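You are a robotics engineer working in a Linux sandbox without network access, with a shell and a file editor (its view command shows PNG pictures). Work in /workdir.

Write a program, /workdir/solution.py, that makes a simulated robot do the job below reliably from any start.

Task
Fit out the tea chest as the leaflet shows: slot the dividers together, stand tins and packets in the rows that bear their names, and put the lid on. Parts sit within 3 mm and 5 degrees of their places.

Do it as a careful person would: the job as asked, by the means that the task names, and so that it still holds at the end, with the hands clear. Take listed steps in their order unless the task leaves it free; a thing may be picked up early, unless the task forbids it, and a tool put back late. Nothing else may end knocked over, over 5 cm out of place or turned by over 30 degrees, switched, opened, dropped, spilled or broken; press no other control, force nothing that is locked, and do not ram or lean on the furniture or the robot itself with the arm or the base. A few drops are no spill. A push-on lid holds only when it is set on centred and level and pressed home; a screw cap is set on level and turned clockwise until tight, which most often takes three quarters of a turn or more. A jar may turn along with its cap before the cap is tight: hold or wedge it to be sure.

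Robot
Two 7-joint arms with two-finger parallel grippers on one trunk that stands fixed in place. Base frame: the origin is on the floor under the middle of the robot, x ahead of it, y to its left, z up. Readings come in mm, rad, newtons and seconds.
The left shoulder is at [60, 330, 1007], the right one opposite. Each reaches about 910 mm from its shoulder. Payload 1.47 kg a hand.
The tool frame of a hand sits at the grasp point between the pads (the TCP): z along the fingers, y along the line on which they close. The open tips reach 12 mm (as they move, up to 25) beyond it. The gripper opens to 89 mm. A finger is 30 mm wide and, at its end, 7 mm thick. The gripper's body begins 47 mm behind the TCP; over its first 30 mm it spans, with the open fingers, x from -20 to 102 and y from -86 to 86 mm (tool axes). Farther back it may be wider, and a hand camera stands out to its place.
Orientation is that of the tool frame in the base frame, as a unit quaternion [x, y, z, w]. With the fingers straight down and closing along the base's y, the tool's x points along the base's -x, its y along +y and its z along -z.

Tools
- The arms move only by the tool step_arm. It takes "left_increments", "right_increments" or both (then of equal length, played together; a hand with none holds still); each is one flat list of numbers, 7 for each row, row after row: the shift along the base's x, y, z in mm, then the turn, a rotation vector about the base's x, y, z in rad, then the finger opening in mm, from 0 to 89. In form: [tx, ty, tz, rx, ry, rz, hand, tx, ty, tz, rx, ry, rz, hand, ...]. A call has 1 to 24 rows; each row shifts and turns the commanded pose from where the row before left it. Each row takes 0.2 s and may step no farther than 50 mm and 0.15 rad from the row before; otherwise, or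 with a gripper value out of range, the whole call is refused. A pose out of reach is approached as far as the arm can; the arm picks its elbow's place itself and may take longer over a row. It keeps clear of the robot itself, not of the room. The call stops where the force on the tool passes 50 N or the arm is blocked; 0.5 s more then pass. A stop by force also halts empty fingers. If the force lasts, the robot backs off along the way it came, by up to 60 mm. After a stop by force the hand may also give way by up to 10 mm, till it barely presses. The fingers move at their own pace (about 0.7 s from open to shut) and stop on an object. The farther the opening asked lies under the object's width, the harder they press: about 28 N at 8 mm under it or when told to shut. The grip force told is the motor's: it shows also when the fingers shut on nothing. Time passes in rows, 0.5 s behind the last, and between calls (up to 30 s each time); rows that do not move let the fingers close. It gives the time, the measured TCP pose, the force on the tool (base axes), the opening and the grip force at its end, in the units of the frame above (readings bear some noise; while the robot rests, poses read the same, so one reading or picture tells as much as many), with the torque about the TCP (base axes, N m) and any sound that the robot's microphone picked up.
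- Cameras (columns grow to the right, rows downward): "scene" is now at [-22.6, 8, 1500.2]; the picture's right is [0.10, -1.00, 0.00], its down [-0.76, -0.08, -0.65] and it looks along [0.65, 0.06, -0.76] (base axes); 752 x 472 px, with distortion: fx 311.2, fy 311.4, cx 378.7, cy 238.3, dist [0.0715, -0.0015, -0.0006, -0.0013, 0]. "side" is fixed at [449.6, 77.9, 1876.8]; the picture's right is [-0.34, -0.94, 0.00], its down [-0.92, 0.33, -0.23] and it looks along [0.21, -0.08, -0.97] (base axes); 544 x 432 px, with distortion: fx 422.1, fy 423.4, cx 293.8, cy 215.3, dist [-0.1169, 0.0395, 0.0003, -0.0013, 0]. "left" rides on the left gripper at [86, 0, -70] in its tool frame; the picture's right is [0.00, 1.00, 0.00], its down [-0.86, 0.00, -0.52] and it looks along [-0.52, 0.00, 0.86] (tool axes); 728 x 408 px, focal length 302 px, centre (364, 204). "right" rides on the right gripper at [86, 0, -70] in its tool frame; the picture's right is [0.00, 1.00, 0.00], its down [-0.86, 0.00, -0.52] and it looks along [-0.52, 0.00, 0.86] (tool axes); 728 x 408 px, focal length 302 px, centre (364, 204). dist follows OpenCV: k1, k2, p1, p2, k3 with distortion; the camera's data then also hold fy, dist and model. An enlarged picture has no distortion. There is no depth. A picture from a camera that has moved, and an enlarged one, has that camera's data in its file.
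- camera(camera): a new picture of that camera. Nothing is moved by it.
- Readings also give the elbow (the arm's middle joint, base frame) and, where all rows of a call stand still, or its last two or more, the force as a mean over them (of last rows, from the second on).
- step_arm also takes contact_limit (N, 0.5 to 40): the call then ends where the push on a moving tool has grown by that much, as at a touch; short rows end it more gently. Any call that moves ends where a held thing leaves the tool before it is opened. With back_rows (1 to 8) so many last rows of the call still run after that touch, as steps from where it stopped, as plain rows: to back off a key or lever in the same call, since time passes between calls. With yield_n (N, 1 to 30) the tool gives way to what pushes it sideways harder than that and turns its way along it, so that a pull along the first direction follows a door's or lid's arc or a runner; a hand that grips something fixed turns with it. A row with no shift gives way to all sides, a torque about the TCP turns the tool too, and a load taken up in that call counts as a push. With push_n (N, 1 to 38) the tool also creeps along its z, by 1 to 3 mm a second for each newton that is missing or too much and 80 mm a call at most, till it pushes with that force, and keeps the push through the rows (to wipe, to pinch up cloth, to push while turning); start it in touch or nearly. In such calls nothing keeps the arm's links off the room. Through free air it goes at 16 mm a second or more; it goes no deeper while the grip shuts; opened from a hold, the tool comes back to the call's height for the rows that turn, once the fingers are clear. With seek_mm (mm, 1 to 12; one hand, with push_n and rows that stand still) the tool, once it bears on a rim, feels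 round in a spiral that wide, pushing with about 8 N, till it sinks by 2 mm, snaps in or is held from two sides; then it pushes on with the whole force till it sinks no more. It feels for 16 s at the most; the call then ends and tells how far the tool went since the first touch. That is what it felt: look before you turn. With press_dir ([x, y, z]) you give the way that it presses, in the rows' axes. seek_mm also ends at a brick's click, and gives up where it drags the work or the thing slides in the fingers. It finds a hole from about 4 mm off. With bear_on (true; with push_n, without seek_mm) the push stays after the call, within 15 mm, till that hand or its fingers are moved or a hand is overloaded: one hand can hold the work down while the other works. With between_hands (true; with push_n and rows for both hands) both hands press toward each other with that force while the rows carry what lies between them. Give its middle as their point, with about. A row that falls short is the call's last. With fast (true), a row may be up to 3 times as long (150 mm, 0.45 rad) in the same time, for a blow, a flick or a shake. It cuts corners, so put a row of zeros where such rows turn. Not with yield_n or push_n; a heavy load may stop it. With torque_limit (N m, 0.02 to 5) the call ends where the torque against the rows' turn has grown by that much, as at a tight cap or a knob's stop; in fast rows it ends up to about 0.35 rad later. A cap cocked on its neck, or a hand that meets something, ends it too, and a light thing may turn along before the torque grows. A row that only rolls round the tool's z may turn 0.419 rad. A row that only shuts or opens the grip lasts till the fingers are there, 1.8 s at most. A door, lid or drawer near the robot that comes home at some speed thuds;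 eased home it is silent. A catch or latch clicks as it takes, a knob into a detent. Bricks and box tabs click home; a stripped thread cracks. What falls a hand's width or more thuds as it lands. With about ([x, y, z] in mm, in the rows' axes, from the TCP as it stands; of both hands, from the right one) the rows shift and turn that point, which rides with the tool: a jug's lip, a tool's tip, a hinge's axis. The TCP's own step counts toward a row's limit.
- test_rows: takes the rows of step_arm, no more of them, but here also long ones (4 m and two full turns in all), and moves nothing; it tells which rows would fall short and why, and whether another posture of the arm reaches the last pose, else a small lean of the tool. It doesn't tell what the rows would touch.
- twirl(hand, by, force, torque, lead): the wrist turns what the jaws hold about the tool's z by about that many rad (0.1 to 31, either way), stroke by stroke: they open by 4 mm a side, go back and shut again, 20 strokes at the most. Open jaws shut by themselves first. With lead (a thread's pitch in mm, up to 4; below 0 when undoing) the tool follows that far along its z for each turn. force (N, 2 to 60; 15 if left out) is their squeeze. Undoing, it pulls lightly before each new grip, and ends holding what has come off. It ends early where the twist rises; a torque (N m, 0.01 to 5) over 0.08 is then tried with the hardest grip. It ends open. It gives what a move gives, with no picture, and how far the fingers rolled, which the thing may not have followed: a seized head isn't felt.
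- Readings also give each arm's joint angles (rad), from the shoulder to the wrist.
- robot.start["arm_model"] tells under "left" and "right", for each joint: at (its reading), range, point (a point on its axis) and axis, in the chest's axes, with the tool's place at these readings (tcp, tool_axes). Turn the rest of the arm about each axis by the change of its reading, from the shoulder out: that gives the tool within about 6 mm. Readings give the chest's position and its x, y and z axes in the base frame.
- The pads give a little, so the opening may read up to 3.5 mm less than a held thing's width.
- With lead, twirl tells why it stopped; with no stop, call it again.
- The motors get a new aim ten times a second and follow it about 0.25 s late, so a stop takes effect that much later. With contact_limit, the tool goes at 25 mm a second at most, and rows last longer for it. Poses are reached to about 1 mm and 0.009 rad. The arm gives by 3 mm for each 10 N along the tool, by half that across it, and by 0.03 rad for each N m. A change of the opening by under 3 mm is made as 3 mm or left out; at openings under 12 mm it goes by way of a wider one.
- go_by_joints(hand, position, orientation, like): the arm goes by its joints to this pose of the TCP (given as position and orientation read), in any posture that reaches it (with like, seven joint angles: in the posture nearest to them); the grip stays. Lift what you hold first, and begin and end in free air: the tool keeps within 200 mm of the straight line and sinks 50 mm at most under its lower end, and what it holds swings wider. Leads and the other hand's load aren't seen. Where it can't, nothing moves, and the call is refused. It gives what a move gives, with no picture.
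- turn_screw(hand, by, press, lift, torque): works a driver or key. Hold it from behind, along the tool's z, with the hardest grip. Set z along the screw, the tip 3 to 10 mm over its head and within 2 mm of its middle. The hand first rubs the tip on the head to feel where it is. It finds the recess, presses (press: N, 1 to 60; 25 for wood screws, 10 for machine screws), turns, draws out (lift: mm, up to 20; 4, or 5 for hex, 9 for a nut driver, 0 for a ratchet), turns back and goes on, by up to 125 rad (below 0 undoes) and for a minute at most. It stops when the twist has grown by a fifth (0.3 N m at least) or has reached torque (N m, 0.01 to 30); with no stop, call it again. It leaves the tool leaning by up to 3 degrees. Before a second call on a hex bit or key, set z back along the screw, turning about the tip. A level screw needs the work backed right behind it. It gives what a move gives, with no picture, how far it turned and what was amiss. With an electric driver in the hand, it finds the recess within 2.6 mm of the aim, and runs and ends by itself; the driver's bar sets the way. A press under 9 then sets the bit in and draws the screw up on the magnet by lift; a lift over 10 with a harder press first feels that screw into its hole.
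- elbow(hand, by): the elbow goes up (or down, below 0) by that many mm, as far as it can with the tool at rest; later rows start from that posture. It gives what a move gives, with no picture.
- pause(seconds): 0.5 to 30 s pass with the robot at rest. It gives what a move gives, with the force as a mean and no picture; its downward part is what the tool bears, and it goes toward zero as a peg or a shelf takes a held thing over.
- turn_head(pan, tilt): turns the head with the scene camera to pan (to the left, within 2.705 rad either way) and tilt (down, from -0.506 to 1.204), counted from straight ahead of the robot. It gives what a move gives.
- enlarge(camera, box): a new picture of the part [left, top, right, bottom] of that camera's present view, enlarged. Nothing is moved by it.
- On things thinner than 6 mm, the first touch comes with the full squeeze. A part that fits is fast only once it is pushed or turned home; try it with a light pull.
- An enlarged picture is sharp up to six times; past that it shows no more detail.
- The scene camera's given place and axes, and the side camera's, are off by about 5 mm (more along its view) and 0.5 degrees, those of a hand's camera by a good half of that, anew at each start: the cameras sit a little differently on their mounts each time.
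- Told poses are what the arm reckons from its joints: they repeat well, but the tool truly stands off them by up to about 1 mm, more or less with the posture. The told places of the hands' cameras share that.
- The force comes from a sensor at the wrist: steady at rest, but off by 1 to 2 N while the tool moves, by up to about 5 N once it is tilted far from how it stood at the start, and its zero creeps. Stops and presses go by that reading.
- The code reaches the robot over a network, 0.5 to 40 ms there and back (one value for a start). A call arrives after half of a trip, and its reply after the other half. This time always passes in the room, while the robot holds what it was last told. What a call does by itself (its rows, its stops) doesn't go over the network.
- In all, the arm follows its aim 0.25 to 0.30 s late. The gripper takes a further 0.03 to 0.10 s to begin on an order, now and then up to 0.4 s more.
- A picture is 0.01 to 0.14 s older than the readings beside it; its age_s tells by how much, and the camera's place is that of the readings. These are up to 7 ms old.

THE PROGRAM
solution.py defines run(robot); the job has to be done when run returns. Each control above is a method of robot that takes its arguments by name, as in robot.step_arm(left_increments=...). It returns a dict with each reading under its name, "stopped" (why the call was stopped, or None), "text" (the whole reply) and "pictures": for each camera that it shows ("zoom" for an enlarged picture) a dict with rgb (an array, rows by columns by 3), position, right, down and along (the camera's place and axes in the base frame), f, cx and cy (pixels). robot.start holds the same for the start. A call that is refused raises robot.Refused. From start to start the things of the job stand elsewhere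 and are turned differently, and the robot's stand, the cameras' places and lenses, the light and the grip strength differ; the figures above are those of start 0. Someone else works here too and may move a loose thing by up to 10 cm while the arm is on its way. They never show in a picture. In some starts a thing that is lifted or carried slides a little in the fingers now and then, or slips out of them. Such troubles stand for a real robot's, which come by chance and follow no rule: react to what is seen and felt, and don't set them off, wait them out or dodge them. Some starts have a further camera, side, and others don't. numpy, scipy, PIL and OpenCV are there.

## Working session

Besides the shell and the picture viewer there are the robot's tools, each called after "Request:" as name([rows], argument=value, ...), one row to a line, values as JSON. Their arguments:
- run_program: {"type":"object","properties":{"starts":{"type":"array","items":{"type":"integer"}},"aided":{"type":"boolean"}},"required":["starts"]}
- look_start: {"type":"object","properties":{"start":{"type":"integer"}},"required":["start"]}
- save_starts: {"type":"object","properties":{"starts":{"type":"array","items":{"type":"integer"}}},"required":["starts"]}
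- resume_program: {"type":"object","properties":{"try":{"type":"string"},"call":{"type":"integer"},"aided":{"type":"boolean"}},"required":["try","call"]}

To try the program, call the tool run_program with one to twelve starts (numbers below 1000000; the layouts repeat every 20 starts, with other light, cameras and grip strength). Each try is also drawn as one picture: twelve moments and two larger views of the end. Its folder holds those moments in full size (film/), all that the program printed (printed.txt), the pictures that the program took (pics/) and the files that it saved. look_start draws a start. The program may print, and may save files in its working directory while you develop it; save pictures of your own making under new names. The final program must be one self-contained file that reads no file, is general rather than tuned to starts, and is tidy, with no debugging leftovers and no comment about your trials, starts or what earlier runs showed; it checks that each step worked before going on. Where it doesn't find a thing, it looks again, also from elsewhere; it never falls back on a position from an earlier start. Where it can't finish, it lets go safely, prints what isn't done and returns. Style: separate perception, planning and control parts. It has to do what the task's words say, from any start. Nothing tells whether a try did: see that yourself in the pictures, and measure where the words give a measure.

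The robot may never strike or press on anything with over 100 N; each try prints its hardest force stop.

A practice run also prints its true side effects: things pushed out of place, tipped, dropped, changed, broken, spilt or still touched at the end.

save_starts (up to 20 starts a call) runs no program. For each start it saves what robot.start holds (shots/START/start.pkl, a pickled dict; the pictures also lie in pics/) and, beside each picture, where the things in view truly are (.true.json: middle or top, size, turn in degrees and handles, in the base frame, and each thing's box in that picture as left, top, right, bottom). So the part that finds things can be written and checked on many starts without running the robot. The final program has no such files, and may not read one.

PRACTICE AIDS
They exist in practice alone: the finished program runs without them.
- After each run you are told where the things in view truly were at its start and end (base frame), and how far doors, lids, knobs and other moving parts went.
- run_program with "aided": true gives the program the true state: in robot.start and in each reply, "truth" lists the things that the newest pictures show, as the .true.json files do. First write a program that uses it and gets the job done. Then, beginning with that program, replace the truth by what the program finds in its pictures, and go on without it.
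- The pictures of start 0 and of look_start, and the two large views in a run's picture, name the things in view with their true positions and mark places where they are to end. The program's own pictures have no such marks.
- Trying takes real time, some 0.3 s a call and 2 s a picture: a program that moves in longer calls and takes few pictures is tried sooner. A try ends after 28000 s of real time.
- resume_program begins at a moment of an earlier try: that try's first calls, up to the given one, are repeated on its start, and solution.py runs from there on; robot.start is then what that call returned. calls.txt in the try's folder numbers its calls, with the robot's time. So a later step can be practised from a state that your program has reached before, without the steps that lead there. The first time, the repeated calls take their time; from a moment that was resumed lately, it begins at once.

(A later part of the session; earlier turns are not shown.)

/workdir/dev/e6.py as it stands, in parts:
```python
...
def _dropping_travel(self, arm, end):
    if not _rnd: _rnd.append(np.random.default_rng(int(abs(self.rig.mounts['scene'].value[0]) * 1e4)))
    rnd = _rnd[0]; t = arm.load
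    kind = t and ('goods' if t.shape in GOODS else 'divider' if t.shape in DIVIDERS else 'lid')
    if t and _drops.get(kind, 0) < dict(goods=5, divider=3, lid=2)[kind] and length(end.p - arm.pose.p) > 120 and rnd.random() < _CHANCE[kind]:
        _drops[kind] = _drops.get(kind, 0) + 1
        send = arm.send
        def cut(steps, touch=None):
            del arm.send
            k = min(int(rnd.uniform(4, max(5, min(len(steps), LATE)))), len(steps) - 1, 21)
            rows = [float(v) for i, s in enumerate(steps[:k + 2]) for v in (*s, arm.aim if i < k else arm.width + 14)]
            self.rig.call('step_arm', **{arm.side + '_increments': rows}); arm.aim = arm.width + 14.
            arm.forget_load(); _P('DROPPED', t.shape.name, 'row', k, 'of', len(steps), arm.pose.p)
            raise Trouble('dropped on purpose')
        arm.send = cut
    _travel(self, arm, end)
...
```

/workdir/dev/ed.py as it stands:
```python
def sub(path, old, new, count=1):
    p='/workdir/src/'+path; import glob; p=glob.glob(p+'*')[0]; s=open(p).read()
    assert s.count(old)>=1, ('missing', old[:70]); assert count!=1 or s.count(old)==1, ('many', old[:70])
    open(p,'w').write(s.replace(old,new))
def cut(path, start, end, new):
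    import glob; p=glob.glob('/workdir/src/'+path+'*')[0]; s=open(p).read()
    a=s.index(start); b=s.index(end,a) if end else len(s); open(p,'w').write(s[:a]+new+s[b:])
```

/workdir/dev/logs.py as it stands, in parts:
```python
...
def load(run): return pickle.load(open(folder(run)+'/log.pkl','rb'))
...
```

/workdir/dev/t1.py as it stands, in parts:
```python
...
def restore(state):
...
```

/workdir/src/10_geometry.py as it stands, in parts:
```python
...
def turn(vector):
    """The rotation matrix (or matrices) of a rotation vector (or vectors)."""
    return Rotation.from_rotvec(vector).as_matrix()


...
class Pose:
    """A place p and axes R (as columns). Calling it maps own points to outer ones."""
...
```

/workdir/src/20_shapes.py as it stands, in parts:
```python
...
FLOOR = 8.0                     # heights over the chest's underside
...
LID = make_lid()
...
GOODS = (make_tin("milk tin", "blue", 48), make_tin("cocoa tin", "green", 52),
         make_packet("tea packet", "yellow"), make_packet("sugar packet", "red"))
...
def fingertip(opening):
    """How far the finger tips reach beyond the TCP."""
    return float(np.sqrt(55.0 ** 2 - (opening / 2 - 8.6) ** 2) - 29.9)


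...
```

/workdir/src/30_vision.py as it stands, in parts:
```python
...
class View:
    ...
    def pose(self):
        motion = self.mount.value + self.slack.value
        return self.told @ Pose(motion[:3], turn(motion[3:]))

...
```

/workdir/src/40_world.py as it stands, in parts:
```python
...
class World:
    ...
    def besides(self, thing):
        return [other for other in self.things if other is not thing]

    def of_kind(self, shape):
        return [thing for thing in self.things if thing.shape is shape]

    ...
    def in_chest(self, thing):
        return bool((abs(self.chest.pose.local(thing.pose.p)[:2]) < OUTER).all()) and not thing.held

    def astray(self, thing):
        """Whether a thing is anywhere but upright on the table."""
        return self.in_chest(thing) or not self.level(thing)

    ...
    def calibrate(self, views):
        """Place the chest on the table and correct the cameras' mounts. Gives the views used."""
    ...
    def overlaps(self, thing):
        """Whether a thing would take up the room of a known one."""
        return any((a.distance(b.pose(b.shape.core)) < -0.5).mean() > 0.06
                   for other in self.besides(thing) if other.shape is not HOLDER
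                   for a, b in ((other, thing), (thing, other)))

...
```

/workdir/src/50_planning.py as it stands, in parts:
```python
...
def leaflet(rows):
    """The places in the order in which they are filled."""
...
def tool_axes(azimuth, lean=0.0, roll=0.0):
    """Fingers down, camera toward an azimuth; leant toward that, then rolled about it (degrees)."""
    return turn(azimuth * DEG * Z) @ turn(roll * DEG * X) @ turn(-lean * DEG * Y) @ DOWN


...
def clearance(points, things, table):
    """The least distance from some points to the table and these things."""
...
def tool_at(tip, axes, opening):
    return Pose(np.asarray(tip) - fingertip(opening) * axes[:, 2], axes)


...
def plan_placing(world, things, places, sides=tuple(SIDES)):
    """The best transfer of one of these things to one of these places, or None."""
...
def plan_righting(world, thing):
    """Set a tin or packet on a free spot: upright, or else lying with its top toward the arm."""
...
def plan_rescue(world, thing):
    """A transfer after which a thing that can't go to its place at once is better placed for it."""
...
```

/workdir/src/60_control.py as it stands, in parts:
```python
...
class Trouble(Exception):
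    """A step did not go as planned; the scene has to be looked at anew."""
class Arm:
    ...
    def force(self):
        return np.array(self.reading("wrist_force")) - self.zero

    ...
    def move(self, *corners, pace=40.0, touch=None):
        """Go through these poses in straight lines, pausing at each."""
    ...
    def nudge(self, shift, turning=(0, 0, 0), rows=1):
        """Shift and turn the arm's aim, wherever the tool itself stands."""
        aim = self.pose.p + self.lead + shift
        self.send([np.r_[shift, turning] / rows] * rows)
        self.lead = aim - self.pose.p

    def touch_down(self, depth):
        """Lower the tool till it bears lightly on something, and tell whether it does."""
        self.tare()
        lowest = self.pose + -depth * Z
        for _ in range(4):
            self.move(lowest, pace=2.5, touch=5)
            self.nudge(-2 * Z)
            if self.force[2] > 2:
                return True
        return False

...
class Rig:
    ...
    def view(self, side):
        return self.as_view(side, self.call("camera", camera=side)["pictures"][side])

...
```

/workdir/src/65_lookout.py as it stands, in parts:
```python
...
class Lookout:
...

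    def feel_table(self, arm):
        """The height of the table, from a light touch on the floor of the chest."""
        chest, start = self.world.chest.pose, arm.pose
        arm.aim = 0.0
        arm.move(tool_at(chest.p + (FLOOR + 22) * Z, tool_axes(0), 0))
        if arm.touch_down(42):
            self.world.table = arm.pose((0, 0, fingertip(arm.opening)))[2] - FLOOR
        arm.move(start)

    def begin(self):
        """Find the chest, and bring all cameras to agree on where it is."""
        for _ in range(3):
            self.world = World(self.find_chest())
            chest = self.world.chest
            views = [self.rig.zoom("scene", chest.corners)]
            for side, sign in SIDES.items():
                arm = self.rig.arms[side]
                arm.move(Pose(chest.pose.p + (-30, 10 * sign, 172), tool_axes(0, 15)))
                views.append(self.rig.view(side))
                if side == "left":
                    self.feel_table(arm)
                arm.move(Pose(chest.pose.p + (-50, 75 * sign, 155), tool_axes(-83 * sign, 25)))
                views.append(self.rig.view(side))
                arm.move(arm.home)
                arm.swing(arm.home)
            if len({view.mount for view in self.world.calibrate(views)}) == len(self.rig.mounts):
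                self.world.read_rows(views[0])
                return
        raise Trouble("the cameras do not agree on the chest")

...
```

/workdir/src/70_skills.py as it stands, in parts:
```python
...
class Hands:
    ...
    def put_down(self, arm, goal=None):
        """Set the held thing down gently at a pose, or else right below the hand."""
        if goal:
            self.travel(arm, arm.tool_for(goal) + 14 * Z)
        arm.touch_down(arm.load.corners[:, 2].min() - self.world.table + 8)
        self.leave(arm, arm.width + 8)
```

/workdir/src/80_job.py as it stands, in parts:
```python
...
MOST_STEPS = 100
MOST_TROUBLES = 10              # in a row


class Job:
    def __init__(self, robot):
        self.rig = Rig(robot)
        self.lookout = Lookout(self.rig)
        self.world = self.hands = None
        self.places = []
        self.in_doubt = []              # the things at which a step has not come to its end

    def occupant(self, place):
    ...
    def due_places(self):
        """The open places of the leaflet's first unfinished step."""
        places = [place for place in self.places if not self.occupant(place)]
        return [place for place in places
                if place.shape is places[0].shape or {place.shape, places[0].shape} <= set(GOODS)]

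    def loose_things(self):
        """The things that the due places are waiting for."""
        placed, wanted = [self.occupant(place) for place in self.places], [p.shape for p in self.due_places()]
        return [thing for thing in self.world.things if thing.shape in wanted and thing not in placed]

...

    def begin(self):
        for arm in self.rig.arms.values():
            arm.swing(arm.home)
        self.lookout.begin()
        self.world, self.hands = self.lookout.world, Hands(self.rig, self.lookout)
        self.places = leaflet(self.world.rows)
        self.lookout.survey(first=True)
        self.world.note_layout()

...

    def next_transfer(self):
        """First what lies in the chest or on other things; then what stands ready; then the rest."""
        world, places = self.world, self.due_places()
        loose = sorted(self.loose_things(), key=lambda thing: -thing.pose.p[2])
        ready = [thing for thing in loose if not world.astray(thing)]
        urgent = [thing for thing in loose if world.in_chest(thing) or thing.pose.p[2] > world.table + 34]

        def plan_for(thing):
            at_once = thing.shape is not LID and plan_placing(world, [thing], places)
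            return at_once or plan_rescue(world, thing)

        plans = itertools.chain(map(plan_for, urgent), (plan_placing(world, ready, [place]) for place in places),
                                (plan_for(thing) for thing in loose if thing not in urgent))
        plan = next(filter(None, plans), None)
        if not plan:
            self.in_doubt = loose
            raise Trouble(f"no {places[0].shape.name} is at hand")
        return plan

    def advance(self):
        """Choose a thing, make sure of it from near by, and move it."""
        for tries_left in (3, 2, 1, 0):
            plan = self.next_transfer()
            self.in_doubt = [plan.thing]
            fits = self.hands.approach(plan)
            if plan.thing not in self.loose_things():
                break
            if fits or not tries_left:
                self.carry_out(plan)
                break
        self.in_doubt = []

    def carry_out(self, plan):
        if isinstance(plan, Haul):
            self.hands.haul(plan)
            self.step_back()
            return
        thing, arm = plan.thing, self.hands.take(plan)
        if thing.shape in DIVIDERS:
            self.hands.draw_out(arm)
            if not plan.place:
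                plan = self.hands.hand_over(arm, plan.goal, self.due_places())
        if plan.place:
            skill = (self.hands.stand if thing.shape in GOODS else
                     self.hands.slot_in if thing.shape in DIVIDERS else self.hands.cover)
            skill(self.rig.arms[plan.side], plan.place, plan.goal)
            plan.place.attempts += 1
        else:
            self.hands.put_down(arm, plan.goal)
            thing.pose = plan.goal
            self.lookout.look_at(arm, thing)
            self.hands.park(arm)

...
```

View /workdir/v/a.png

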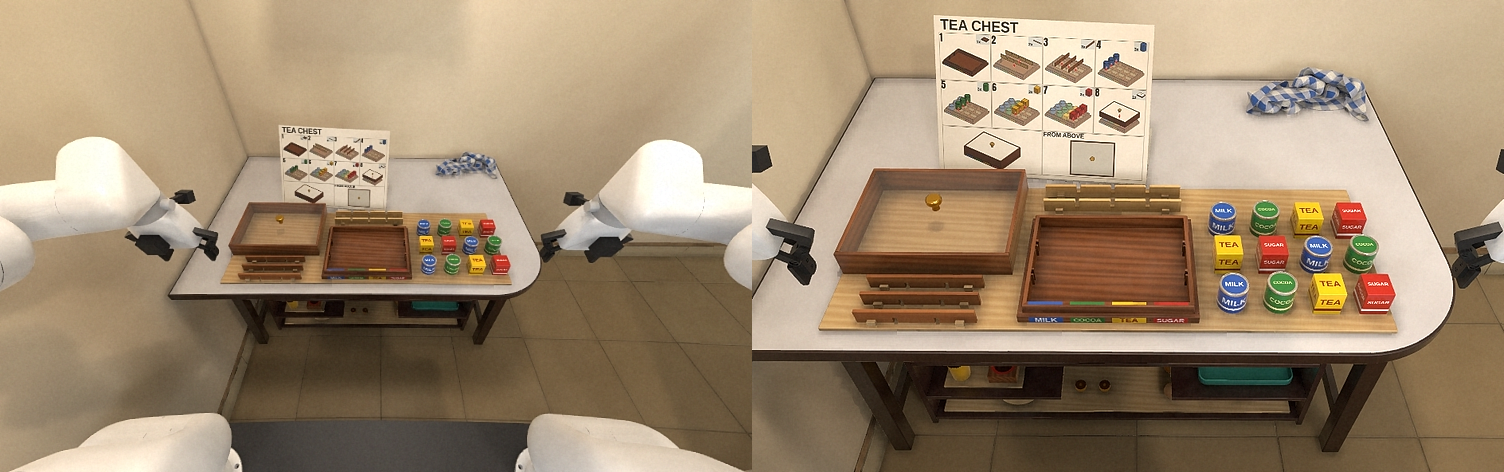

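```bash
cd /workdir; python3 - <<'E'
import sys; sys.path.insert(0,'dev')
from ed import *
cut('80','    def next_transfer(self):','    def advance(self):','''    def transfers(self):
        """Plans, or None for each that fails: first for what lies in the chest or on other things.

        The rest goes in the leaflet's order, but a fallen thing that is hemmed in waits for more room.
        """
        world, places = self.world, self.due_places()
        loose = sorted(self.loose_things(), key=lambda thing: -thing.pose.p[2])
        ready = [thing for thing in loose if not world.astray(thing)]
        urgent = [thing for thing in loose if world.in_chest(thing) or thing.pose.p[2] > world.table + 34]
        rest = [thing for thing in loose if thing not in urgent]

        def plan_for(thing):
            at_once = thing.shape is not LID and plan_placing(world, [thing], places)
            return at_once or plan_rescue(world, thing)

        yield from map(plan_for, urgent)
        for shape, own in itertools.groupby(places, lambda place: place.shape):
            yield from (plan_placing(world, ready, [place]) for place in own)
            if self.detours < MOST_DETOURS:
                yield from (plan_for(thing) for thing in rest if thing.shape is shape)
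        yield from map(plan_for, rest)

    def next_transfer(self):
        plan = next(filter(None, self.transfers()), None)
        if not plan:
            self.in_doubt = self.loose_things()
            raise Trouble(f"no {self.due_places()[0].shape.name} is at hand")
        return plan

''')
sub('80','''MOST_TROUBLES = 10              # in a row
''','''MOST_TROUBLES = 10              # in a row
MOST_DETOURS = 6                # before things that stand ready go ahead of fallen ones
''')
sub('80','''        self.places = []
''','''        self.places = []
        self.detours = 0                # how often a thing was set down on its way
''')
sub('80','''            self.hands.put_down(arm, plan.goal)
            thing.pose = plan.goal
''','''            self.detours += 1
            self.hands.put_down(arm, plan.goal)
            thing.pose = plan.goal
''')
E
cat > dev/t24.py <<'E'
# offline: can a lying tin or packet be righted among its neighbours?
exec(open('/workdir/dev/t1.py').read())
np.set_printoptions(precision=0)
log=load('026_start124'); st=next(l[2]['state'] for l in log if 'state' in l[2] and sum(t[4] for t in l[2]['state']['things'])==5)
rnd=np.random.default_rng(int(sys.argv[1])); res={}
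for trial in range(int(sys.argv[2])):
    W,m=restore(st); k=trial%4; places=leaflet(W.rows)
    for t in [t for t in W.things if t.shape in GOODS[:k+1]]:
        place=next(p for p in places if p.shape is t.shape); places.remove(place); t.pose=place.pose(W.chest)
    t=W.of_kind(GOODS[k])[0]
    while True:
        R=turn(rnd.uniform(0,6.3)*Z)@turn(np.pi/2*X); t.pose=Pose((rnd.uniform(560,800),rnd.uniform(-330,-120),W.table+t.shape.half[0]),R)
        if clearance(t.pose(t.shape.points),W.besides(t),0)>0 and not W.overlaps(t): break
    steps='';t0=time.time()
    for i in range(4):
        plan=plan_righting(W,t)
        if not plan: steps+='x'; break
        t.pose=plan.goal; steps+='U' if t.pose.z[2]>.9 else 'l'
        if steps[-1]=='U': break
    res.setdefault(k,[]).append(steps)
for k,v in res.items(): print(GOODS[k].name,' '.join(v))
E
time (OMP_NUM_THREADS=1 python3 dev/t24.py 1 40 & OMP_NUM_THREADS=1 python3 dev/t24.py 2 40; wait)
```

```text
milk tin lU U llU U llU llU U llU llU x
cocoa tin U lU U U U lU U lU lU lU
tea packet U U U lU U U lU lU lU U
sugar packet U U U lU lU lU U U U lU
milk tin lU lU U U llU U llU llU U llU
cocoa tin lU lU lU lU lU lU U U lU lU
tea packet U U lU lU lU lU lU U lU lU
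sugar packet U lU U lU lU U U U U U
real	0m48.513s
user	1m19.338s
sys	0m0.247s
```

```bash
cd /workdir; sed -i 's/dict(goods=5, divider=3, lid=2)/dict(goods=7, divider=3, lid=2)/' dev/e6.py; ./mkd 0.6 0 0 11
```

```text
2377 solution.py
```

Request:
run_program(starts=[135,136,137,138,139,140], aided=true)

```text
start 135: the program ran to its end; ended at 1475 s after 879 calls; force stops 0; side effects: none; picture: runs/027_start135/film.png
truly, at the start (base frame, mm): milk tin middle [769.0, -160.0, 752.0], turned -90.0 degrees; milk tin middle [684.0, -312.0, 752.0], turned -90.0 degrees; milk tin middle [599.0, -160.0, 752.0], turned -90.0 degrees; cocoa tin middle [769.0, -236.0, 754.0], turned -90.0 degrees; cocoa tin middle [684.0, -388.0, 754.0], turned -90.0 degrees; cocoa tin middle [599.0, -236.0, 754.0], turned -90.0 degrees; tea packet middle [769.0, -312.0, 753.0], turned -90.0 degrees; tea packet middle [684.0, -160.0, 753.0], turned -90.0 degrees; tea packet middle [599.0, -312.0, 753.0], turned -90.0 degrees; sugar packet middle [769.0, -388.0, 753.0], turned -90.0 degrees; sugar packet middle [684.0, -236.0, 753.0], turned -90.0 degrees; sugar packet middle [599.0, -388.0, 753.0], turned -90.0 degrees; long divider middle [819.0, 40.0, 742.0], turned -90.0 degrees; long divider middle [859.0, 40.0, 742.0], turned -90.0 degrees; short divider middle [558.0, 345.0, 742.0], turned -90.0 degrees; short divider middle [594.0, 345.0, 742.0], turned -90.0 degrees
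truly, at the end (base frame, mm): milk tin middle [616.0, -302.0, 751.0], turned -94.0 degrees; milk tin middle [728.0, 121.0, 760.0], turned -96.0 degrees; milk tin middle [568.0, -54.0, 759.0], turned -6.0 degrees; cocoa tin middle [721.0, 55.0, 762.0], turned -96.0 degrees; cocoa tin middle [590.0, 69.0, 762.0], turned -96.0 degrees; cocoa tin middle [655.0, 62.0, 762.0], turned -96.0 degrees; tea packet middle [714.0, -11.0, 761.0], turned -96.0 degrees; tea packet middle [582.0, 3.0, 761.0], turned -96.0 degrees; tea packet middle [647.0, -4.0, 761.0], turned -96.0 degrees; sugar packet middle [660.0, -332.0, 753.0], turned -95.0 degrees; sugar packet middle [706.0, -77.0, 761.0], turned -97.0 degrees; sugar packet middle [640.0, -69.0, 761.0], turned -96.0 degrees; long divider middle [618.0, 33.0, 750.0], turned -97.0 degrees; long divider middle [684.0, 24.0, 750.0], turned -96.0 degrees; short divider middle [651.0, 29.0, 750.0], turned 173.0 degrees; short divider middle [643.0, -37.0, 750.0], turned 172.0 degrees
Looking again: dropped on purpose.
Looking again: dropped on purpose.
Looking again: dropped on purpose.
Looking again: dropped on purpose.
Looking again: dropped on purpose.
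Looking again: dropped on purpose.
Looking again: dropped on purpose.
Looking again: the milk tin slipped out of the fingers.
Looking again: the sugar packet slipped out of the fingers.
Looking again: the right arm fell short.
Looking again: the right arm fell short.
Looking again: the right arm fell short.
Looking again: the right arm fell short.
Looking again: the sugar packet slipped out of the fingers.
Looking again: the right arm fell short.
Looking again: the right arm fell short.
Looking again: the right arm fell short.
Looking again: the right arm fell short.
Not in place: milk tin, milk tin, sugar packet, lid.
calls 880 pics 256 cpu 498 sim 1474.7

start 136: the program ran to its end; ended at 1544 s after 784 calls; force stops 0; side effects: none; picture: runs/027_start136/film.png
truly, at the start (base frame, mm): milk tin middle [769.0, -160.0, 752.0], turned -90.0 degrees; milk tin middle [684.0, -312.0, 752.0], turned -90.0 degrees; milk tin middle [599.0, -160.0, 752.0], turned -90.0 degrees; cocoa tin middle [769.0, -236.0, 754.0], turned -90.0 degrees; cocoa tin middle [684.0, -388.0, 754.0], turned -90.0 degrees; cocoa tin middle [599.0, -236.0, 754.0], turned -90.0 degrees; tea packet middle [769.0, -312.0, 753.0], turned -90.0 degrees; tea packet middle [684.0, -160.0, 753.0], turned -90.0 degrees; tea packet middle [599.0, -312.0, 753.0], turned -90.0 degrees; sugar packet middle [769.0, -388.0, 753.0], turned -90.0 degrees; sugar packet middle [684.0, -236.0, 753.0], turned -90.0 degrees; sugar packet middle [599.0, -388.0, 753.0], turned -90.0 degrees; long divider middle [819.0, 40.0, 742.0], turned -90.0 degrees; long divider middle [859.0, 40.0, 742.0], turned -90.0 degrees; short divider middle [558.0, 345.0, 742.0], turned -90.0 degrees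; short divider middle [594.0, 345.0, 742.0], turned -90.0 degrees
truly, at the end (base frame, mm): milk tin middle [769.0, -160.0, 752.0], turned -90.0 degrees; milk tin middle [684.0, -312.0, 752.0], turned -90.0 degrees; milk tin middle [672.0, -60.0, 759.0], turned -94.0 degrees; cocoa tin middle [769.0, -236.0, 754.0], turned -90.0 degrees; cocoa tin middle [684.0, -388.0, 754.0], turned -90.0 degrees; cocoa tin middle [599.0, -236.0, 754.0], turned -90.0 degrees; tea packet middle [769.0, -312.0, 753.0], turned -90.0 degrees; tea packet middle [684.0, -160.0, 753.0], turned -90.0 degrees; tea packet middle [599.0, -312.0, 753.0], turned -90.0 degrees; sugar packet middle [769.0, -388.0, 753.0], turned -90.0 degrees; sugar packet middle [684.0, -236.0, 753.0], turned -90.0 degrees; sugar packet middle [599.0, -388.0, 753.0], turned -90.0 degrees; long divider middle [636.0, 40.0, 750.0], turned -90.0 degrees; long divider middle [701.0, 40.0, 750.0], turned -90.0 degrees; short divider middle [668.0, 40.0, 750.0], turned -180.0 degrees; short divider middle [668.0, -26.0, 750.0], turned 180.0 degrees
Looking again: the long divider is not where it was.
Looking again: the long divider is not where it was.
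Looking again: the fingers missed the long divider.
Looking again: the long divider is not where it was.
Looking again: the fingers missed the long divider.
Looking again: the long divider is not where it was.
Looking again: the fingers missed the long divider.
Looking again: the long divider is not where it was.
Looking again: the long divider is not where it was.
Looking again: the fingers missed the short divider.
Looking again: the fingers missed the short divider.
Looking again: the fingers missed the short divider.
Looking again: dropped on purpose.
Looking again: the fingers missed the milk tin.
Looking again: the fingers missed the milk tin.
Looking again: the fingers missed the milk tin.
Looking again: the fingers missed the milk tin.
Looking again: the fingers missed the milk tin.
Looking again: the fingers missed the milk tin.
Looking again: the fingers missed the milk tin.
Looking again: the fingers missed the milk tin.
Looking again: the milk tin is not where it was.
Not in place: milk tin, milk tin, milk tin, cocoa tin, cocoa tin, cocoa tin, tea packet, tea packet, tea packet, sugar packet, sugar packet, sugar packet, lid.
calls 785 pics 281 cpu 1028 sim 1544.3

start 137: the program ran to its end; ended at 1189 s after 773 calls; force stops 0; side effects: none; picture: runs/027_start137/film.png
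truly, at the start (base frame, mm): milk tin middle [769.0, -160.0, 752.0], turned -90.0 degrees; milk tin middle [684.0, -312.0, 752.0], turned -90.0 degrees; milk tin middle [599.0, -160.0, 752.0], turned -90.0 degrees; cocoa tin middle [769.0, -236.0, 754.0], turned -90.0 degrees; cocoa tin middle [684.0, -388.0, 754.0], turned -90.0 degrees; cocoa tin middle [599.0, -236.0, 754.0], turned -90.0 degrees; tea packet middle [769.0, -312.0, 753.0], turned -90.0 degrees; tea packet middle [684.0, -160.0, 753.0], turned -90.0 degrees; tea packet middle [599.0, -312.0, 753.0], turned -90.0 degrees; sugar packet middle [769.0, -388.0, 753.0], turned -90.0 degrees; sugar packet middle [684.0, -236.0, 753.0], turned -90.0 degrees; sugar packet middle [599.0, -388.0, 753.0], turned -90.0 degrees; long divider middle [819.0, 40.0, 742.0], turned -90.0 degrees; long divider middle [859.0, 40.0, 742.0], turned -90.0 degrees; short divider middle [558.0, 345.0, 742.0], turned -90.0 degrees; short divider middle [594.0, 345.0, 742.0], turned -90.0 degrees
truly, at the end (base frame, mm): milk tin middle [671.0, 139.0, 760.0], turned -90.0 degrees; milk tin middle [605.0, 139.0, 760.0], turned -89.0 degrees; milk tin middle [737.0, 139.0, 760.0], turned -91.0 degrees; cocoa tin middle [604.0, 73.0, 762.0], turned -90.0 degrees; cocoa tin middle [671.0, 72.0, 762.0], turned -90.0 degrees; cocoa tin middle [736.0, 72.0, 762.0], turned -90.0 degrees; tea packet middle [737.0, 6.0, 761.0], turned -90.0 degrees; tea packet middle [671.0, 6.0, 761.0], turned -90.0 degrees; tea packet middle [605.0, 7.0, 761.0], turned -90.0 degrees; sugar packet middle [604.0, -59.0, 761.0], turned -90.0 degrees; sugar packet middle [736.0, -60.0, 761.0], turned -90.0 degrees; sugar packet middle [670.0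, -60.0, 761.0], turned -90.0 degrees; long divider middle [637.0, 39.0, 750.0], turned -90.0 degrees; long divider middle [703.0, 39.0, 750.0], turned -90.0 degrees; short divider middle [670.0, 39.0, 750.0], turned 180.0 degrees; short divider middle [670.0, -27.0, 750.0], turned 180.0 degrees
Looking again: dropped on purpose.
Looking again: dropped on purpose.
Looking again: dropped on purpose.
Looking again: dropped on purpose.
Looking again: dropped on purpose.
Looking again: dropped on purpose.
Looking again: the milk tin is not where it was.
Looking again: dropped on purpose.
The tea chest is fitted out.
calls 774 pics 200 cpu 273 sim 1189.2

start 138: the program ran to its end; ended at 1640 s after 836 calls; force stops 0; side effects: none; picture: runs/027_start138/film.png
truly, at the start (base frame, mm): milk tin middle [769.0, -160.0, 752.0], turned -90.0 degrees; milk tin middle [684.0, -312.0, 752.0], turned -90.0 degrees; milk tin middle [599.0, -160.0, 752.0], turned -90.0 degrees; cocoa tin middle [769.0, -236.0, 754.0], turned -90.0 degrees; cocoa tin middle [684.0, -388.0, 754.0], turned -90.0 degrees; cocoa tin middle [599.0, -236.0, 754.0], turned -90.0 degrees; tea packet middle [769.0, -312.0, 753.0], turned -90.0 degrees; tea packet middle [684.0, -160.0, 753.0], turned -90.0 degrees; tea packet middle [599.0, -312.0, 753.0], turned -90.0 degrees; sugar packet middle [769.0, -388.0, 753.0], turned -90.0 degrees; sugar packet middle [684.0, -236.0, 753.0], turned -90.0 degrees; sugar packet middle [599.0, -388.0, 753.0], turned -90.0 degrees; long divider middle [819.0, 40.0, 742.0], turned -90.0 degrees; long divider middle [859.0, 40.0, 742.0], turned -90.0 degrees; short divider middle [558.0, 345.0, 742.0], turned -90.0 degrees; short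 divider middle [594.0, 345.0, 742.0], turned -90.0 degrees
truly, at the end (base frame, mm): milk tin middle [736.0, 37.0, 759.0], turned -178.0 degrees; milk tin middle [658.0, 226.0, 760.0], turned -88.0 degrees; milk tin middle [724.0, 228.0, 760.0], turned -87.0 degrees; cocoa tin middle [598.0, 159.0, 762.0], turned -86.0 degrees; cocoa tin middle [661.0, 160.0, 762.0], turned -88.0 degrees; cocoa tin middle [728.0, 162.0, 762.0], turned -88.0 degrees; tea packet middle [750.0, -110.0, 753.0], turned -88.0 degrees; tea packet middle [664.0, 94.0, 761.0], turned -88.0 degrees; tea packet middle [599.0, -310.0, 753.0], turned -90.0 degrees; sugar packet middle [769.0, -386.0, 753.0], turned -90.0 degrees; sugar packet middle [684.0, -234.0, 753.0], turned -90.0 degrees; sugar packet middle [599.0, -386.0, 753.0], turned -90.0 degrees; long divider middle [629.0, 124.0, 750.0], turned -88.0 degrees; long divider middle [695.0, 128.0, 750.0], turned -88.0 degrees; short divider middle [662.0, 126.0, 750.0], turned -177.0 degrees; short divider middle [665.0, 60.0, 750.0], turned -176.0 degrees
Looking again: dropped on purpose.
Looking again: dropped on purpose.
Looking again: dropped on purpose.
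Looking again: dropped on purpose.
Looking again: dropped on purpose.
Looking again: the right arm fell short.
Looking again: dropped on purpose.
Looking again: the chest is not where it was.
Looking again: the chest is not where it was.
Looking again: the chest is not where it was.
Looking again: the chest is not where it was.
Looking again: the chest is not where it was.
Looking again: the chest is not where it was.
Not in place: milk tin, milk tin, milk tin, cocoa tin, cocoa tin, cocoa tin, tea packet, tea packet, tea packet, sugar packet, sugar packet, sugar packet, lid.
calls 837 pics 264 cpu 1525 sim 1640.3

start 139: the program ran to its end; ended at 1244 s after 829 calls; force stops 0; side effects: none; picture: runs/027_start139/film.png
truly, at the start (base frame, mm): milk tin middle [769.0, -160.0, 752.0], turned -90.0 degrees; milk tin middle [684.0, -312.0, 752.0], turned -90.0 degrees; milk tin middle [599.0, -160.0, 752.0], turned -90.0 degrees; cocoa tin middle [769.0, -236.0, 754.0], turned -90.0 degrees; cocoa tin middle [684.0, -388.0, 754.0], turned -90.0 degrees; cocoa tin middle [599.0, -236.0, 754.0], turned -90.0 degrees; tea packet middle [769.0, -312.0, 753.0], turned -90.0 degrees; tea packet middle [684.0, -160.0, 753.0], turned -90.0 degrees; tea packet middle [599.0, -312.0, 753.0], turned -90.0 degrees; sugar packet middle [769.0, -388.0, 753.0], turned -90.0 degrees; sugar packet middle [684.0, -236.0, 753.0], turned -90.0 degrees; sugar packet middle [599.0, -388.0, 753.0], turned -90.0 degrees; long divider middle [819.0, 40.0, 742.0], turned -90.0 degrees; long divider middle [859.0, 40.0, 742.0], turned -90.0 degrees; short divider middle [558.0, 345.0, 742.0], turned -90.0 degrees; short divider middle [594.0, 345.0, 742.0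], turned -90.0 degrees
truly, at the end (base frame, mm): milk tin middle [735.0, 138.0, 760.0], turned -91.0 degrees; milk tin middle [670.0, 139.0, 760.0], turned -88.0 degrees; milk tin middle [603.0, 139.0, 760.0], turned -89.0 degrees; cocoa tin middle [604.0, 73.0, 762.0], turned -90.0 degrees; cocoa tin middle [670.0, 72.0, 762.0], turned -91.0 degrees; cocoa tin middle [737.0, 73.0, 762.0], turned -91.0 degrees; tea packet middle [603.0, 7.0, 761.0], turned -90.0 degrees; tea packet middle [736.0, 7.0, 761.0], turned -90.0 degrees; tea packet middle [670.0, 7.0, 761.0], turned -90.0 degrees; sugar packet middle [604.0, -58.0, 761.0], turned -90.0 degrees; sugar packet middle [735.0, -60.0, 761.0], turned -180.0 degrees; sugar packet middle [669.0, -59.0, 761.0], turned -90.0 degrees; long divider middle [636.0, 39.0, 750.0], turned -90.0 degrees; long divider middle [702.0, 39.0, 750.0], turned -90.0 degrees; short divider middle [669.0, 39.0, 750.0], turned 180.0 degrees; short divider middle [669.0, -26.0, 750.0], turned 180.0 degrees
Looking again: dropped on purpose.
Looking again: dropped on purpose.
Looking again: dropped on purpose.
Looking again: dropped on purpose.
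Looking again: dropped on purpose.
Looking again: the right arm fell short.
Looking again: the right arm fell short.
Looking again: dropped on purpose.
Looking again: dropped on purpose.
Looking again: the milk tin slipped out of the fingers.
Looking again: the milk tin is not where it was.
The tea chest is fitted out.
calls 830 pics 221 cpu 294 sim 1243.8

start 140: the program ran to its end; ended at 1065 s after 728 calls; force stops 0; side effects: none; picture: runs/027_start140/film.png
truly, at the start (base frame, mm): milk tin middle [769.0, -160.0, 752.0], turned -90.0 degrees; milk tin middle [684.0, -312.0, 752.0], turned -90.0 degrees; milk tin middle [599.0, -160.0, 752.0], turned -90.0 degrees; cocoa tin middle [769.0, -236.0, 754.0], turned -90.0 degrees; cocoa tin middle [684.0, -388.0, 754.0], turned -90.0 degrees; cocoa tin middle [599.0, -236.0, 754.0], turned -90.0 degrees; tea packet middle [769.0, -312.0, 753.0], turned -90.0 degrees; tea packet middle [684.0, -160.0, 753.0], turned -90.0 degrees; tea packet middle [599.0, -312.0, 753.0], turned -90.0 degrees; sugar packet middle [769.0, -388.0, 753.0], turned -90.0 degrees; sugar packet middle [684.0, -236.0, 753.0], turned -90.0 degrees; sugar packet middle [599.0, -388.0, 753.0], turned -90.0 degrees; long divider middle [819.0, 40.0, 742.0], turned -90.0 degrees; long divider middle [859.0, 40.0, 742.0], turned -90.0 degrees; short divider middle [558.0, 345.0, 742.0], turned -90.0 degrees; short divider middle [594.0, 345.0, 742.0], turned -90.0 degrees
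truly, at the end (base frame, mm): milk tin middle [604.0, 140.0, 760.0], turned -89.0 degrees; milk tin middle [737.0, 139.0, 760.0], turned -90.0 degrees; milk tin middle [670.0, 139.0, 760.0], turned -90.0 degrees; cocoa tin middle [669.0, 73.0, 762.0], turned -90.0 degrees; cocoa tin middle [604.0, 74.0, 762.0], turned -89.0 degrees; cocoa tin middle [736.0, 73.0, 762.0], turned -91.0 degrees; tea packet middle [604.0, 7.0, 761.0], turned -90.0 degrees; tea packet middle [670.0, 7.0, 761.0], turned -90.0 degrees; tea packet middle [735.0, 7.0, 761.0], turned -90.0 degrees; sugar packet middle [603.0, -59.0, 761.0], turned -90.0 degrees; sugar packet middle [735.0, -58.0, 761.0], turned -90.0 degrees; sugar packet middle [669.0, -59.0, 761.0], turned -90.0 degrees; long divider middle [637.0, 40.0, 750.0], turned -90.0 degrees; long divider middle [703.0, 40.0, 750.0], turned -90.0 degrees; short divider middle [670.0, 40.0, 750.0], turned -180.0 degrees; short divider middle [670.0, -26.0, 750.0], turned 180.0 degrees
Looking again: dropped on purpose.
Looking again: dropped on purpose.
Looking again: dropped on purpose.
Looking again: dropped on purpose.
Looking again: dropped on purpose.
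Looking again: dropped on purpose.
Looking again: dropped on purpose.
Looking again: the tea packet slipped out of the fingers.
The tea chest is fitted out.
calls 729 pics 189 cpu 240 sim 1065.1
```

```bash
cd /workdir; grep -E "calibrate" runs/027_start136/notes.txt | cut -c1-330; ./nt 027_start136 6 24 | cut -c1-140 | head -24; ./nt 027_start136 25 28 | grep -vE "track (milk|cocoa|tea|sugar|short|lid)" | cut -c1-150 | tail -14
```

```text
[28] calibrate 5 [667.3  41.  715.9] yaw 0.1 up [ 0. -0.] [(array([-6.4,  7.5,  5.1]), array([10.7,  3.6,  3.6])), (array([ 1.4, -3. , 18.4]), array([ 2.2, -4.8,  2.4])), (array([-1.4, -1.7, 14.2]), array([-1.8, -0.6, -5. ]))]
[7] l t13 n11 [201.9 -371.4 -112. ] -> [632.5 48.9 888.1] F [-0.3 -0.1 0. ] op 88.8 
[9] l t14 n4 [29.5 -10.5 -117.8] -> [663.1 38.5 773.3] F [0.4 -0.2 1. ] op 0.0 
[10] l t16 n17 [0. 0. -42.] -> [662.3 38.9 760.4] F [-0.8 1. -0.5] op 0.0 TOUCH 
[11] l t17 n1 [0. 0. -2.] -> [662.4 38.8 760.4] F [-1.8 1.2 1.9] op 0.0 
[12] l t18 n12 [0.8 -0.4 -27.1] -> [662.3 38.8 760.4] F [-0.7 0.6 -0.6] op 0.0 TOUCH 
[13] l t19 n1 [0. 0. -2.] -> [662.4 38.7 760.4] F [-1.6 1.4 2. ] op 0.0 
[14] l t20 n12 [0.8 -0.3 -27.1] -> [662.4 38.7 760.4] F [-1.1 0.8 -0.7] op 0.0 TOUCH 
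[15] l t21 n1 [0. 0. -2.] -> [662.5 38.6 760.4] F [-1.9 1.4 2. ] op 0.0 
[16] l t22 n12 [0.7 -0.2 -27.1] -> [662.4 38.6 760.4] F [-1.1 0.8 -0.6] op 0.0 TOUCH 
[17] l t23 n1 [0. 0. -2.] -> [662.6 38.5 760.4] F [-1.7 1.2 1.8] op 0.0 
[18] l t24 n4 [-29.9 10.3 129.7] -> [632. 49. 887.3] F [0.2 0.2 -0.6] op 0.0 
[19] l t28 n12 [-20. 64.4 -16.4] -> [612.3 112.3 870. ] F [-0.6 -0.1 -1.3] op 0.0 
[21] l t32 n12 [-182.3 307.7 130. ] -> [430.4 420.1 999.6] F [-0.8 -0.3 -1.7] op 0.0 
[23] r t37 n13 [201.8 448.4 -112. ] -> [631.4 29.1 887.3] F [-0.2 1.1 -0.3] op 88.8 
[25] r t41 n12 [-19.4 -65.7 -16.4] -> [612.8 -37.9 871.6] F [-0.1 0.2 -0.1] op 88.8 
[27] r t44 n12 [-182.8 -382.1 128.4] -> [429.2 -419.4 1000.5] F [0. 0.1 0. ] op 88.8 
[28] calibrate 5 [667.3 41. 715.9] yaw 0.1 up [0. -0.] [(array([-6.4, 7.5, 5.1]), array([10.7, 3.6, 3.6])), (array([1.4, -3. , 18.4]), array([2.2, -4.
[28] SURVEY
```

```bash
cd /workdir; python3 - <<'E'
import sys; sys.path.insert(0,'dev')
from ed import *
sub('60','''            self.nudge(-2 * Z)
            if self.force[2] > 2:
                return True
''','''            for _ in range(3):
                self.nudge(-2 * Z)
                if self.force[2] > 2:
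                    return True
''')
cut('65','    def feel_table','    def begin','''    def feel_table(self, arm):
        """Take the height of the table from a light touch on the floor of the chest. Tells if it came."""
        chest, start = self.world.chest.pose, arm.pose
        arm.aim = 0.0
        arm.move(tool_at(chest.p + (FLOOR + 40) * Z, tool_axes(0), 0))
        touched = arm.touch_down(75)
        self.world.table = arm.pose((0, 0, fingertip(arm.opening)))[2] - FLOOR
        arm.move(start)
        return touched

''')
sub('65','''                if side == "left":
                    self.feel_table(arm)
''','''                felt = felt or self.feel_table(arm)
''')
sub('65','''            chest = self.world.chest
            views = [''','''            chest, felt = self.world.chest, False
            views = [''')
sub('65','if len({view.mount for view in self.world.calibrate(views)})','if felt and len({view.mount for view in self.world.calibrate(views)})')
E
./sm 027_start138 | grep -vE "FILLED .* 0\.[0-5]" | tail -n +6 | cut -c1-135 | head -50
```

```text
[260] PLAN milk tin [599 -160 751] yaw -0 left cost 21 w 47 op 64 toolz [10 -0 -99] -> place [734 137 759] yaw 0
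[275] PLAN milk tin [769 -160 751] yaw -0 right cost 12 w 47 op 64 toolz [25 6 -96] -> place [668 137 759] yaw 0
[283] DROPPED milk tin row 6 of 16 [729 -45 829]
[312] SURVEYED missing ['milk tin']
[312] PLAN milk tin [685 -312 751] yaw 0 right cost 12 w 47 op 64 toolz [25 6 -96] -> place [668 138 760 ] yaw 0
[327] PLAN cocoa tin [770 -236 753] yaw 0 right cost 15 w 47 op 64 toolz [35 0 -93] -> place [735 71 761] yaw 0
[334] DROPPED cocoa tin row 6 of 16 [751 -117 829]
[351] FOUND cocoa tin [761 -165 753] yaw -102 | [-0 0 0] yaw -90 tilt 0
[363] SURVEYED missing ['milk tin']
[363] PLAN cocoa tin [599 -236 753] yaw -0 right cost 15 w 47 op 64 toolz [35 -0 -93] -> place [734 72 761] yaw 0
[377] PLAN cocoa tin [685 -388 753] yaw 0 right cost 0 w 47 op 64 toolz [10 0 -99] -> place [668 72 761] yaw 0
[392] PLAN cocoa tin [761 -165 753] yaw -102 right cost 14 w 47 op 64 toolz [5 -8 -99] -> place [603 71 761] yaw 0
[394] approach False
[394] PLAN cocoa tin [760 -166 753] yaw -0 right cost 0 w 47 op 64 toolz [10 -0 -99] -> place [603 71 761] yaw 0
[409] PLAN tea packet [683 -160 752] yaw -0 right cost 7 w 44 op 61 toolz [20 -0 -97] -> place [735 5 760] yaw 0
[415] DROPPED tea packet row 7 of 12 [727 -16 839]
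[432] FOUND milk tin [668 144 759] yaw 0 | [0 0 0] yaw -89 tilt 0
[432] FOUND milk tin [734 144 759] yaw -0 | [0 0 0] yaw -88 tilt 0
[432] FOUND cocoa tin [604 76 761] yaw 103 | [0 0 0] yaw -89 tilt 0
[432] FOUND cocoa tin [737 79 761] yaw 0 | [0 0 0] yaw -90 tilt 0
[432] FOUND cocoa tin [670 77 761] yaw -154 | [-0 0 0] yaw -89 tilt 0
[432] FOUND tea packet [666 -51 760] yaw 2 | [0 -0 0] yaw -178 tilt 0
[444] SURVEYED missing ['milk tin']
[444] PLAN cocoa tin [670 77 761] yaw -154 left cost 30 w 47 op 58 toolz [-9 -4 -99] -> place [670 72 761] yaw 1
[447] approach False
[447] PLAN cocoa tin [670 78 762] yaw 1 right cost 1 w 47 op 53 toolz [10 0 -99] -> place [671 71 762] yaw 1
[451] PLAN cocoa tin [737 84 761] yaw 0 right cost 19 w 47 op 53 toolz [40 0 -91] -> place [736 78 761] yaw 1
[453] approach False
[453] PLAN cocoa tin [604 81 762 ] yaw 103 right cost 6 w 47 op 53 toolz [-2 10 -99] -> place [604 76 762] yaw 1
[455] approach False
[455] PLAN tea packet [666 -44 761 ] yaw 2 right cost 1 w 44 op 61 toolz [10 0 -99] -> place [671 12 761 ] yaw 1
[457] approach False
[457] PLAN tea packet [666 -51 761] yaw -87 right cost 7 w 44 op 61 toolz [0 -10 -99] -> place [671 11 761] yaw 1
[472] PLAN milk tin [668 149 759] yaw -0 right cost 14 w 47 op 64 toolz [22 12 -96] -> place [668 143 759] yaw 1
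[474] approach False
[474] PLAN milk tin [734 150 759] yaw 0 left cost 21 w 47 op 64 toolz [10 -0 -99] -> place [735 144 759] yaw 1
[478] approach False
[478] PLAN tea packet [769 -312 752] yaw 0 right cost 9 w 44 op 61 toolz [25 0 -96] -> place [737 12 760] yaw 1
[486] DROPPED tea packet row 5 of 17 [758 -219 827 ]
[503] FOUND tea packet [764 -265 752] yaw 0 | [-0 0 0] yaw -90 tilt 0
[515] SURVEYED missing ['milk tin']
[515] PLAN tea packet [764 -265 752] yaw 0 right cost 9 w 44 op 61 toolz [25 0 -96] -> place [737 13 760] yaw 1
[521] DROPPED tea packet row 8 of 15 [747 -103 828]
[538] FOUND tea packet [752 -133 752] yaw 1 | [0 0 0] yaw -88 tilt 0
[550] SURVEYED missing ['milk tin']
[550] PLAN tea packet [752 -133 752] yaw 1 right cost 10 w 44 op 61 toolz [25 0 -96] -> place [737 13 760] yaw 1
[557] TROUBLE the right arm fell short
[558] DROPPED tea packet row 10 of 11 [746 -116 796]
[582] FOUND cocoa tin [593 156 764] yaw -0 | [3 1 -2] yaw -88 tilt 0
[594] SURVEYED missing ['lid', 'milk tin', 'milk tin', 'milk tin', 'cocoa tin', 'cocoa tin', 'tea packet', 'tea packet']
```

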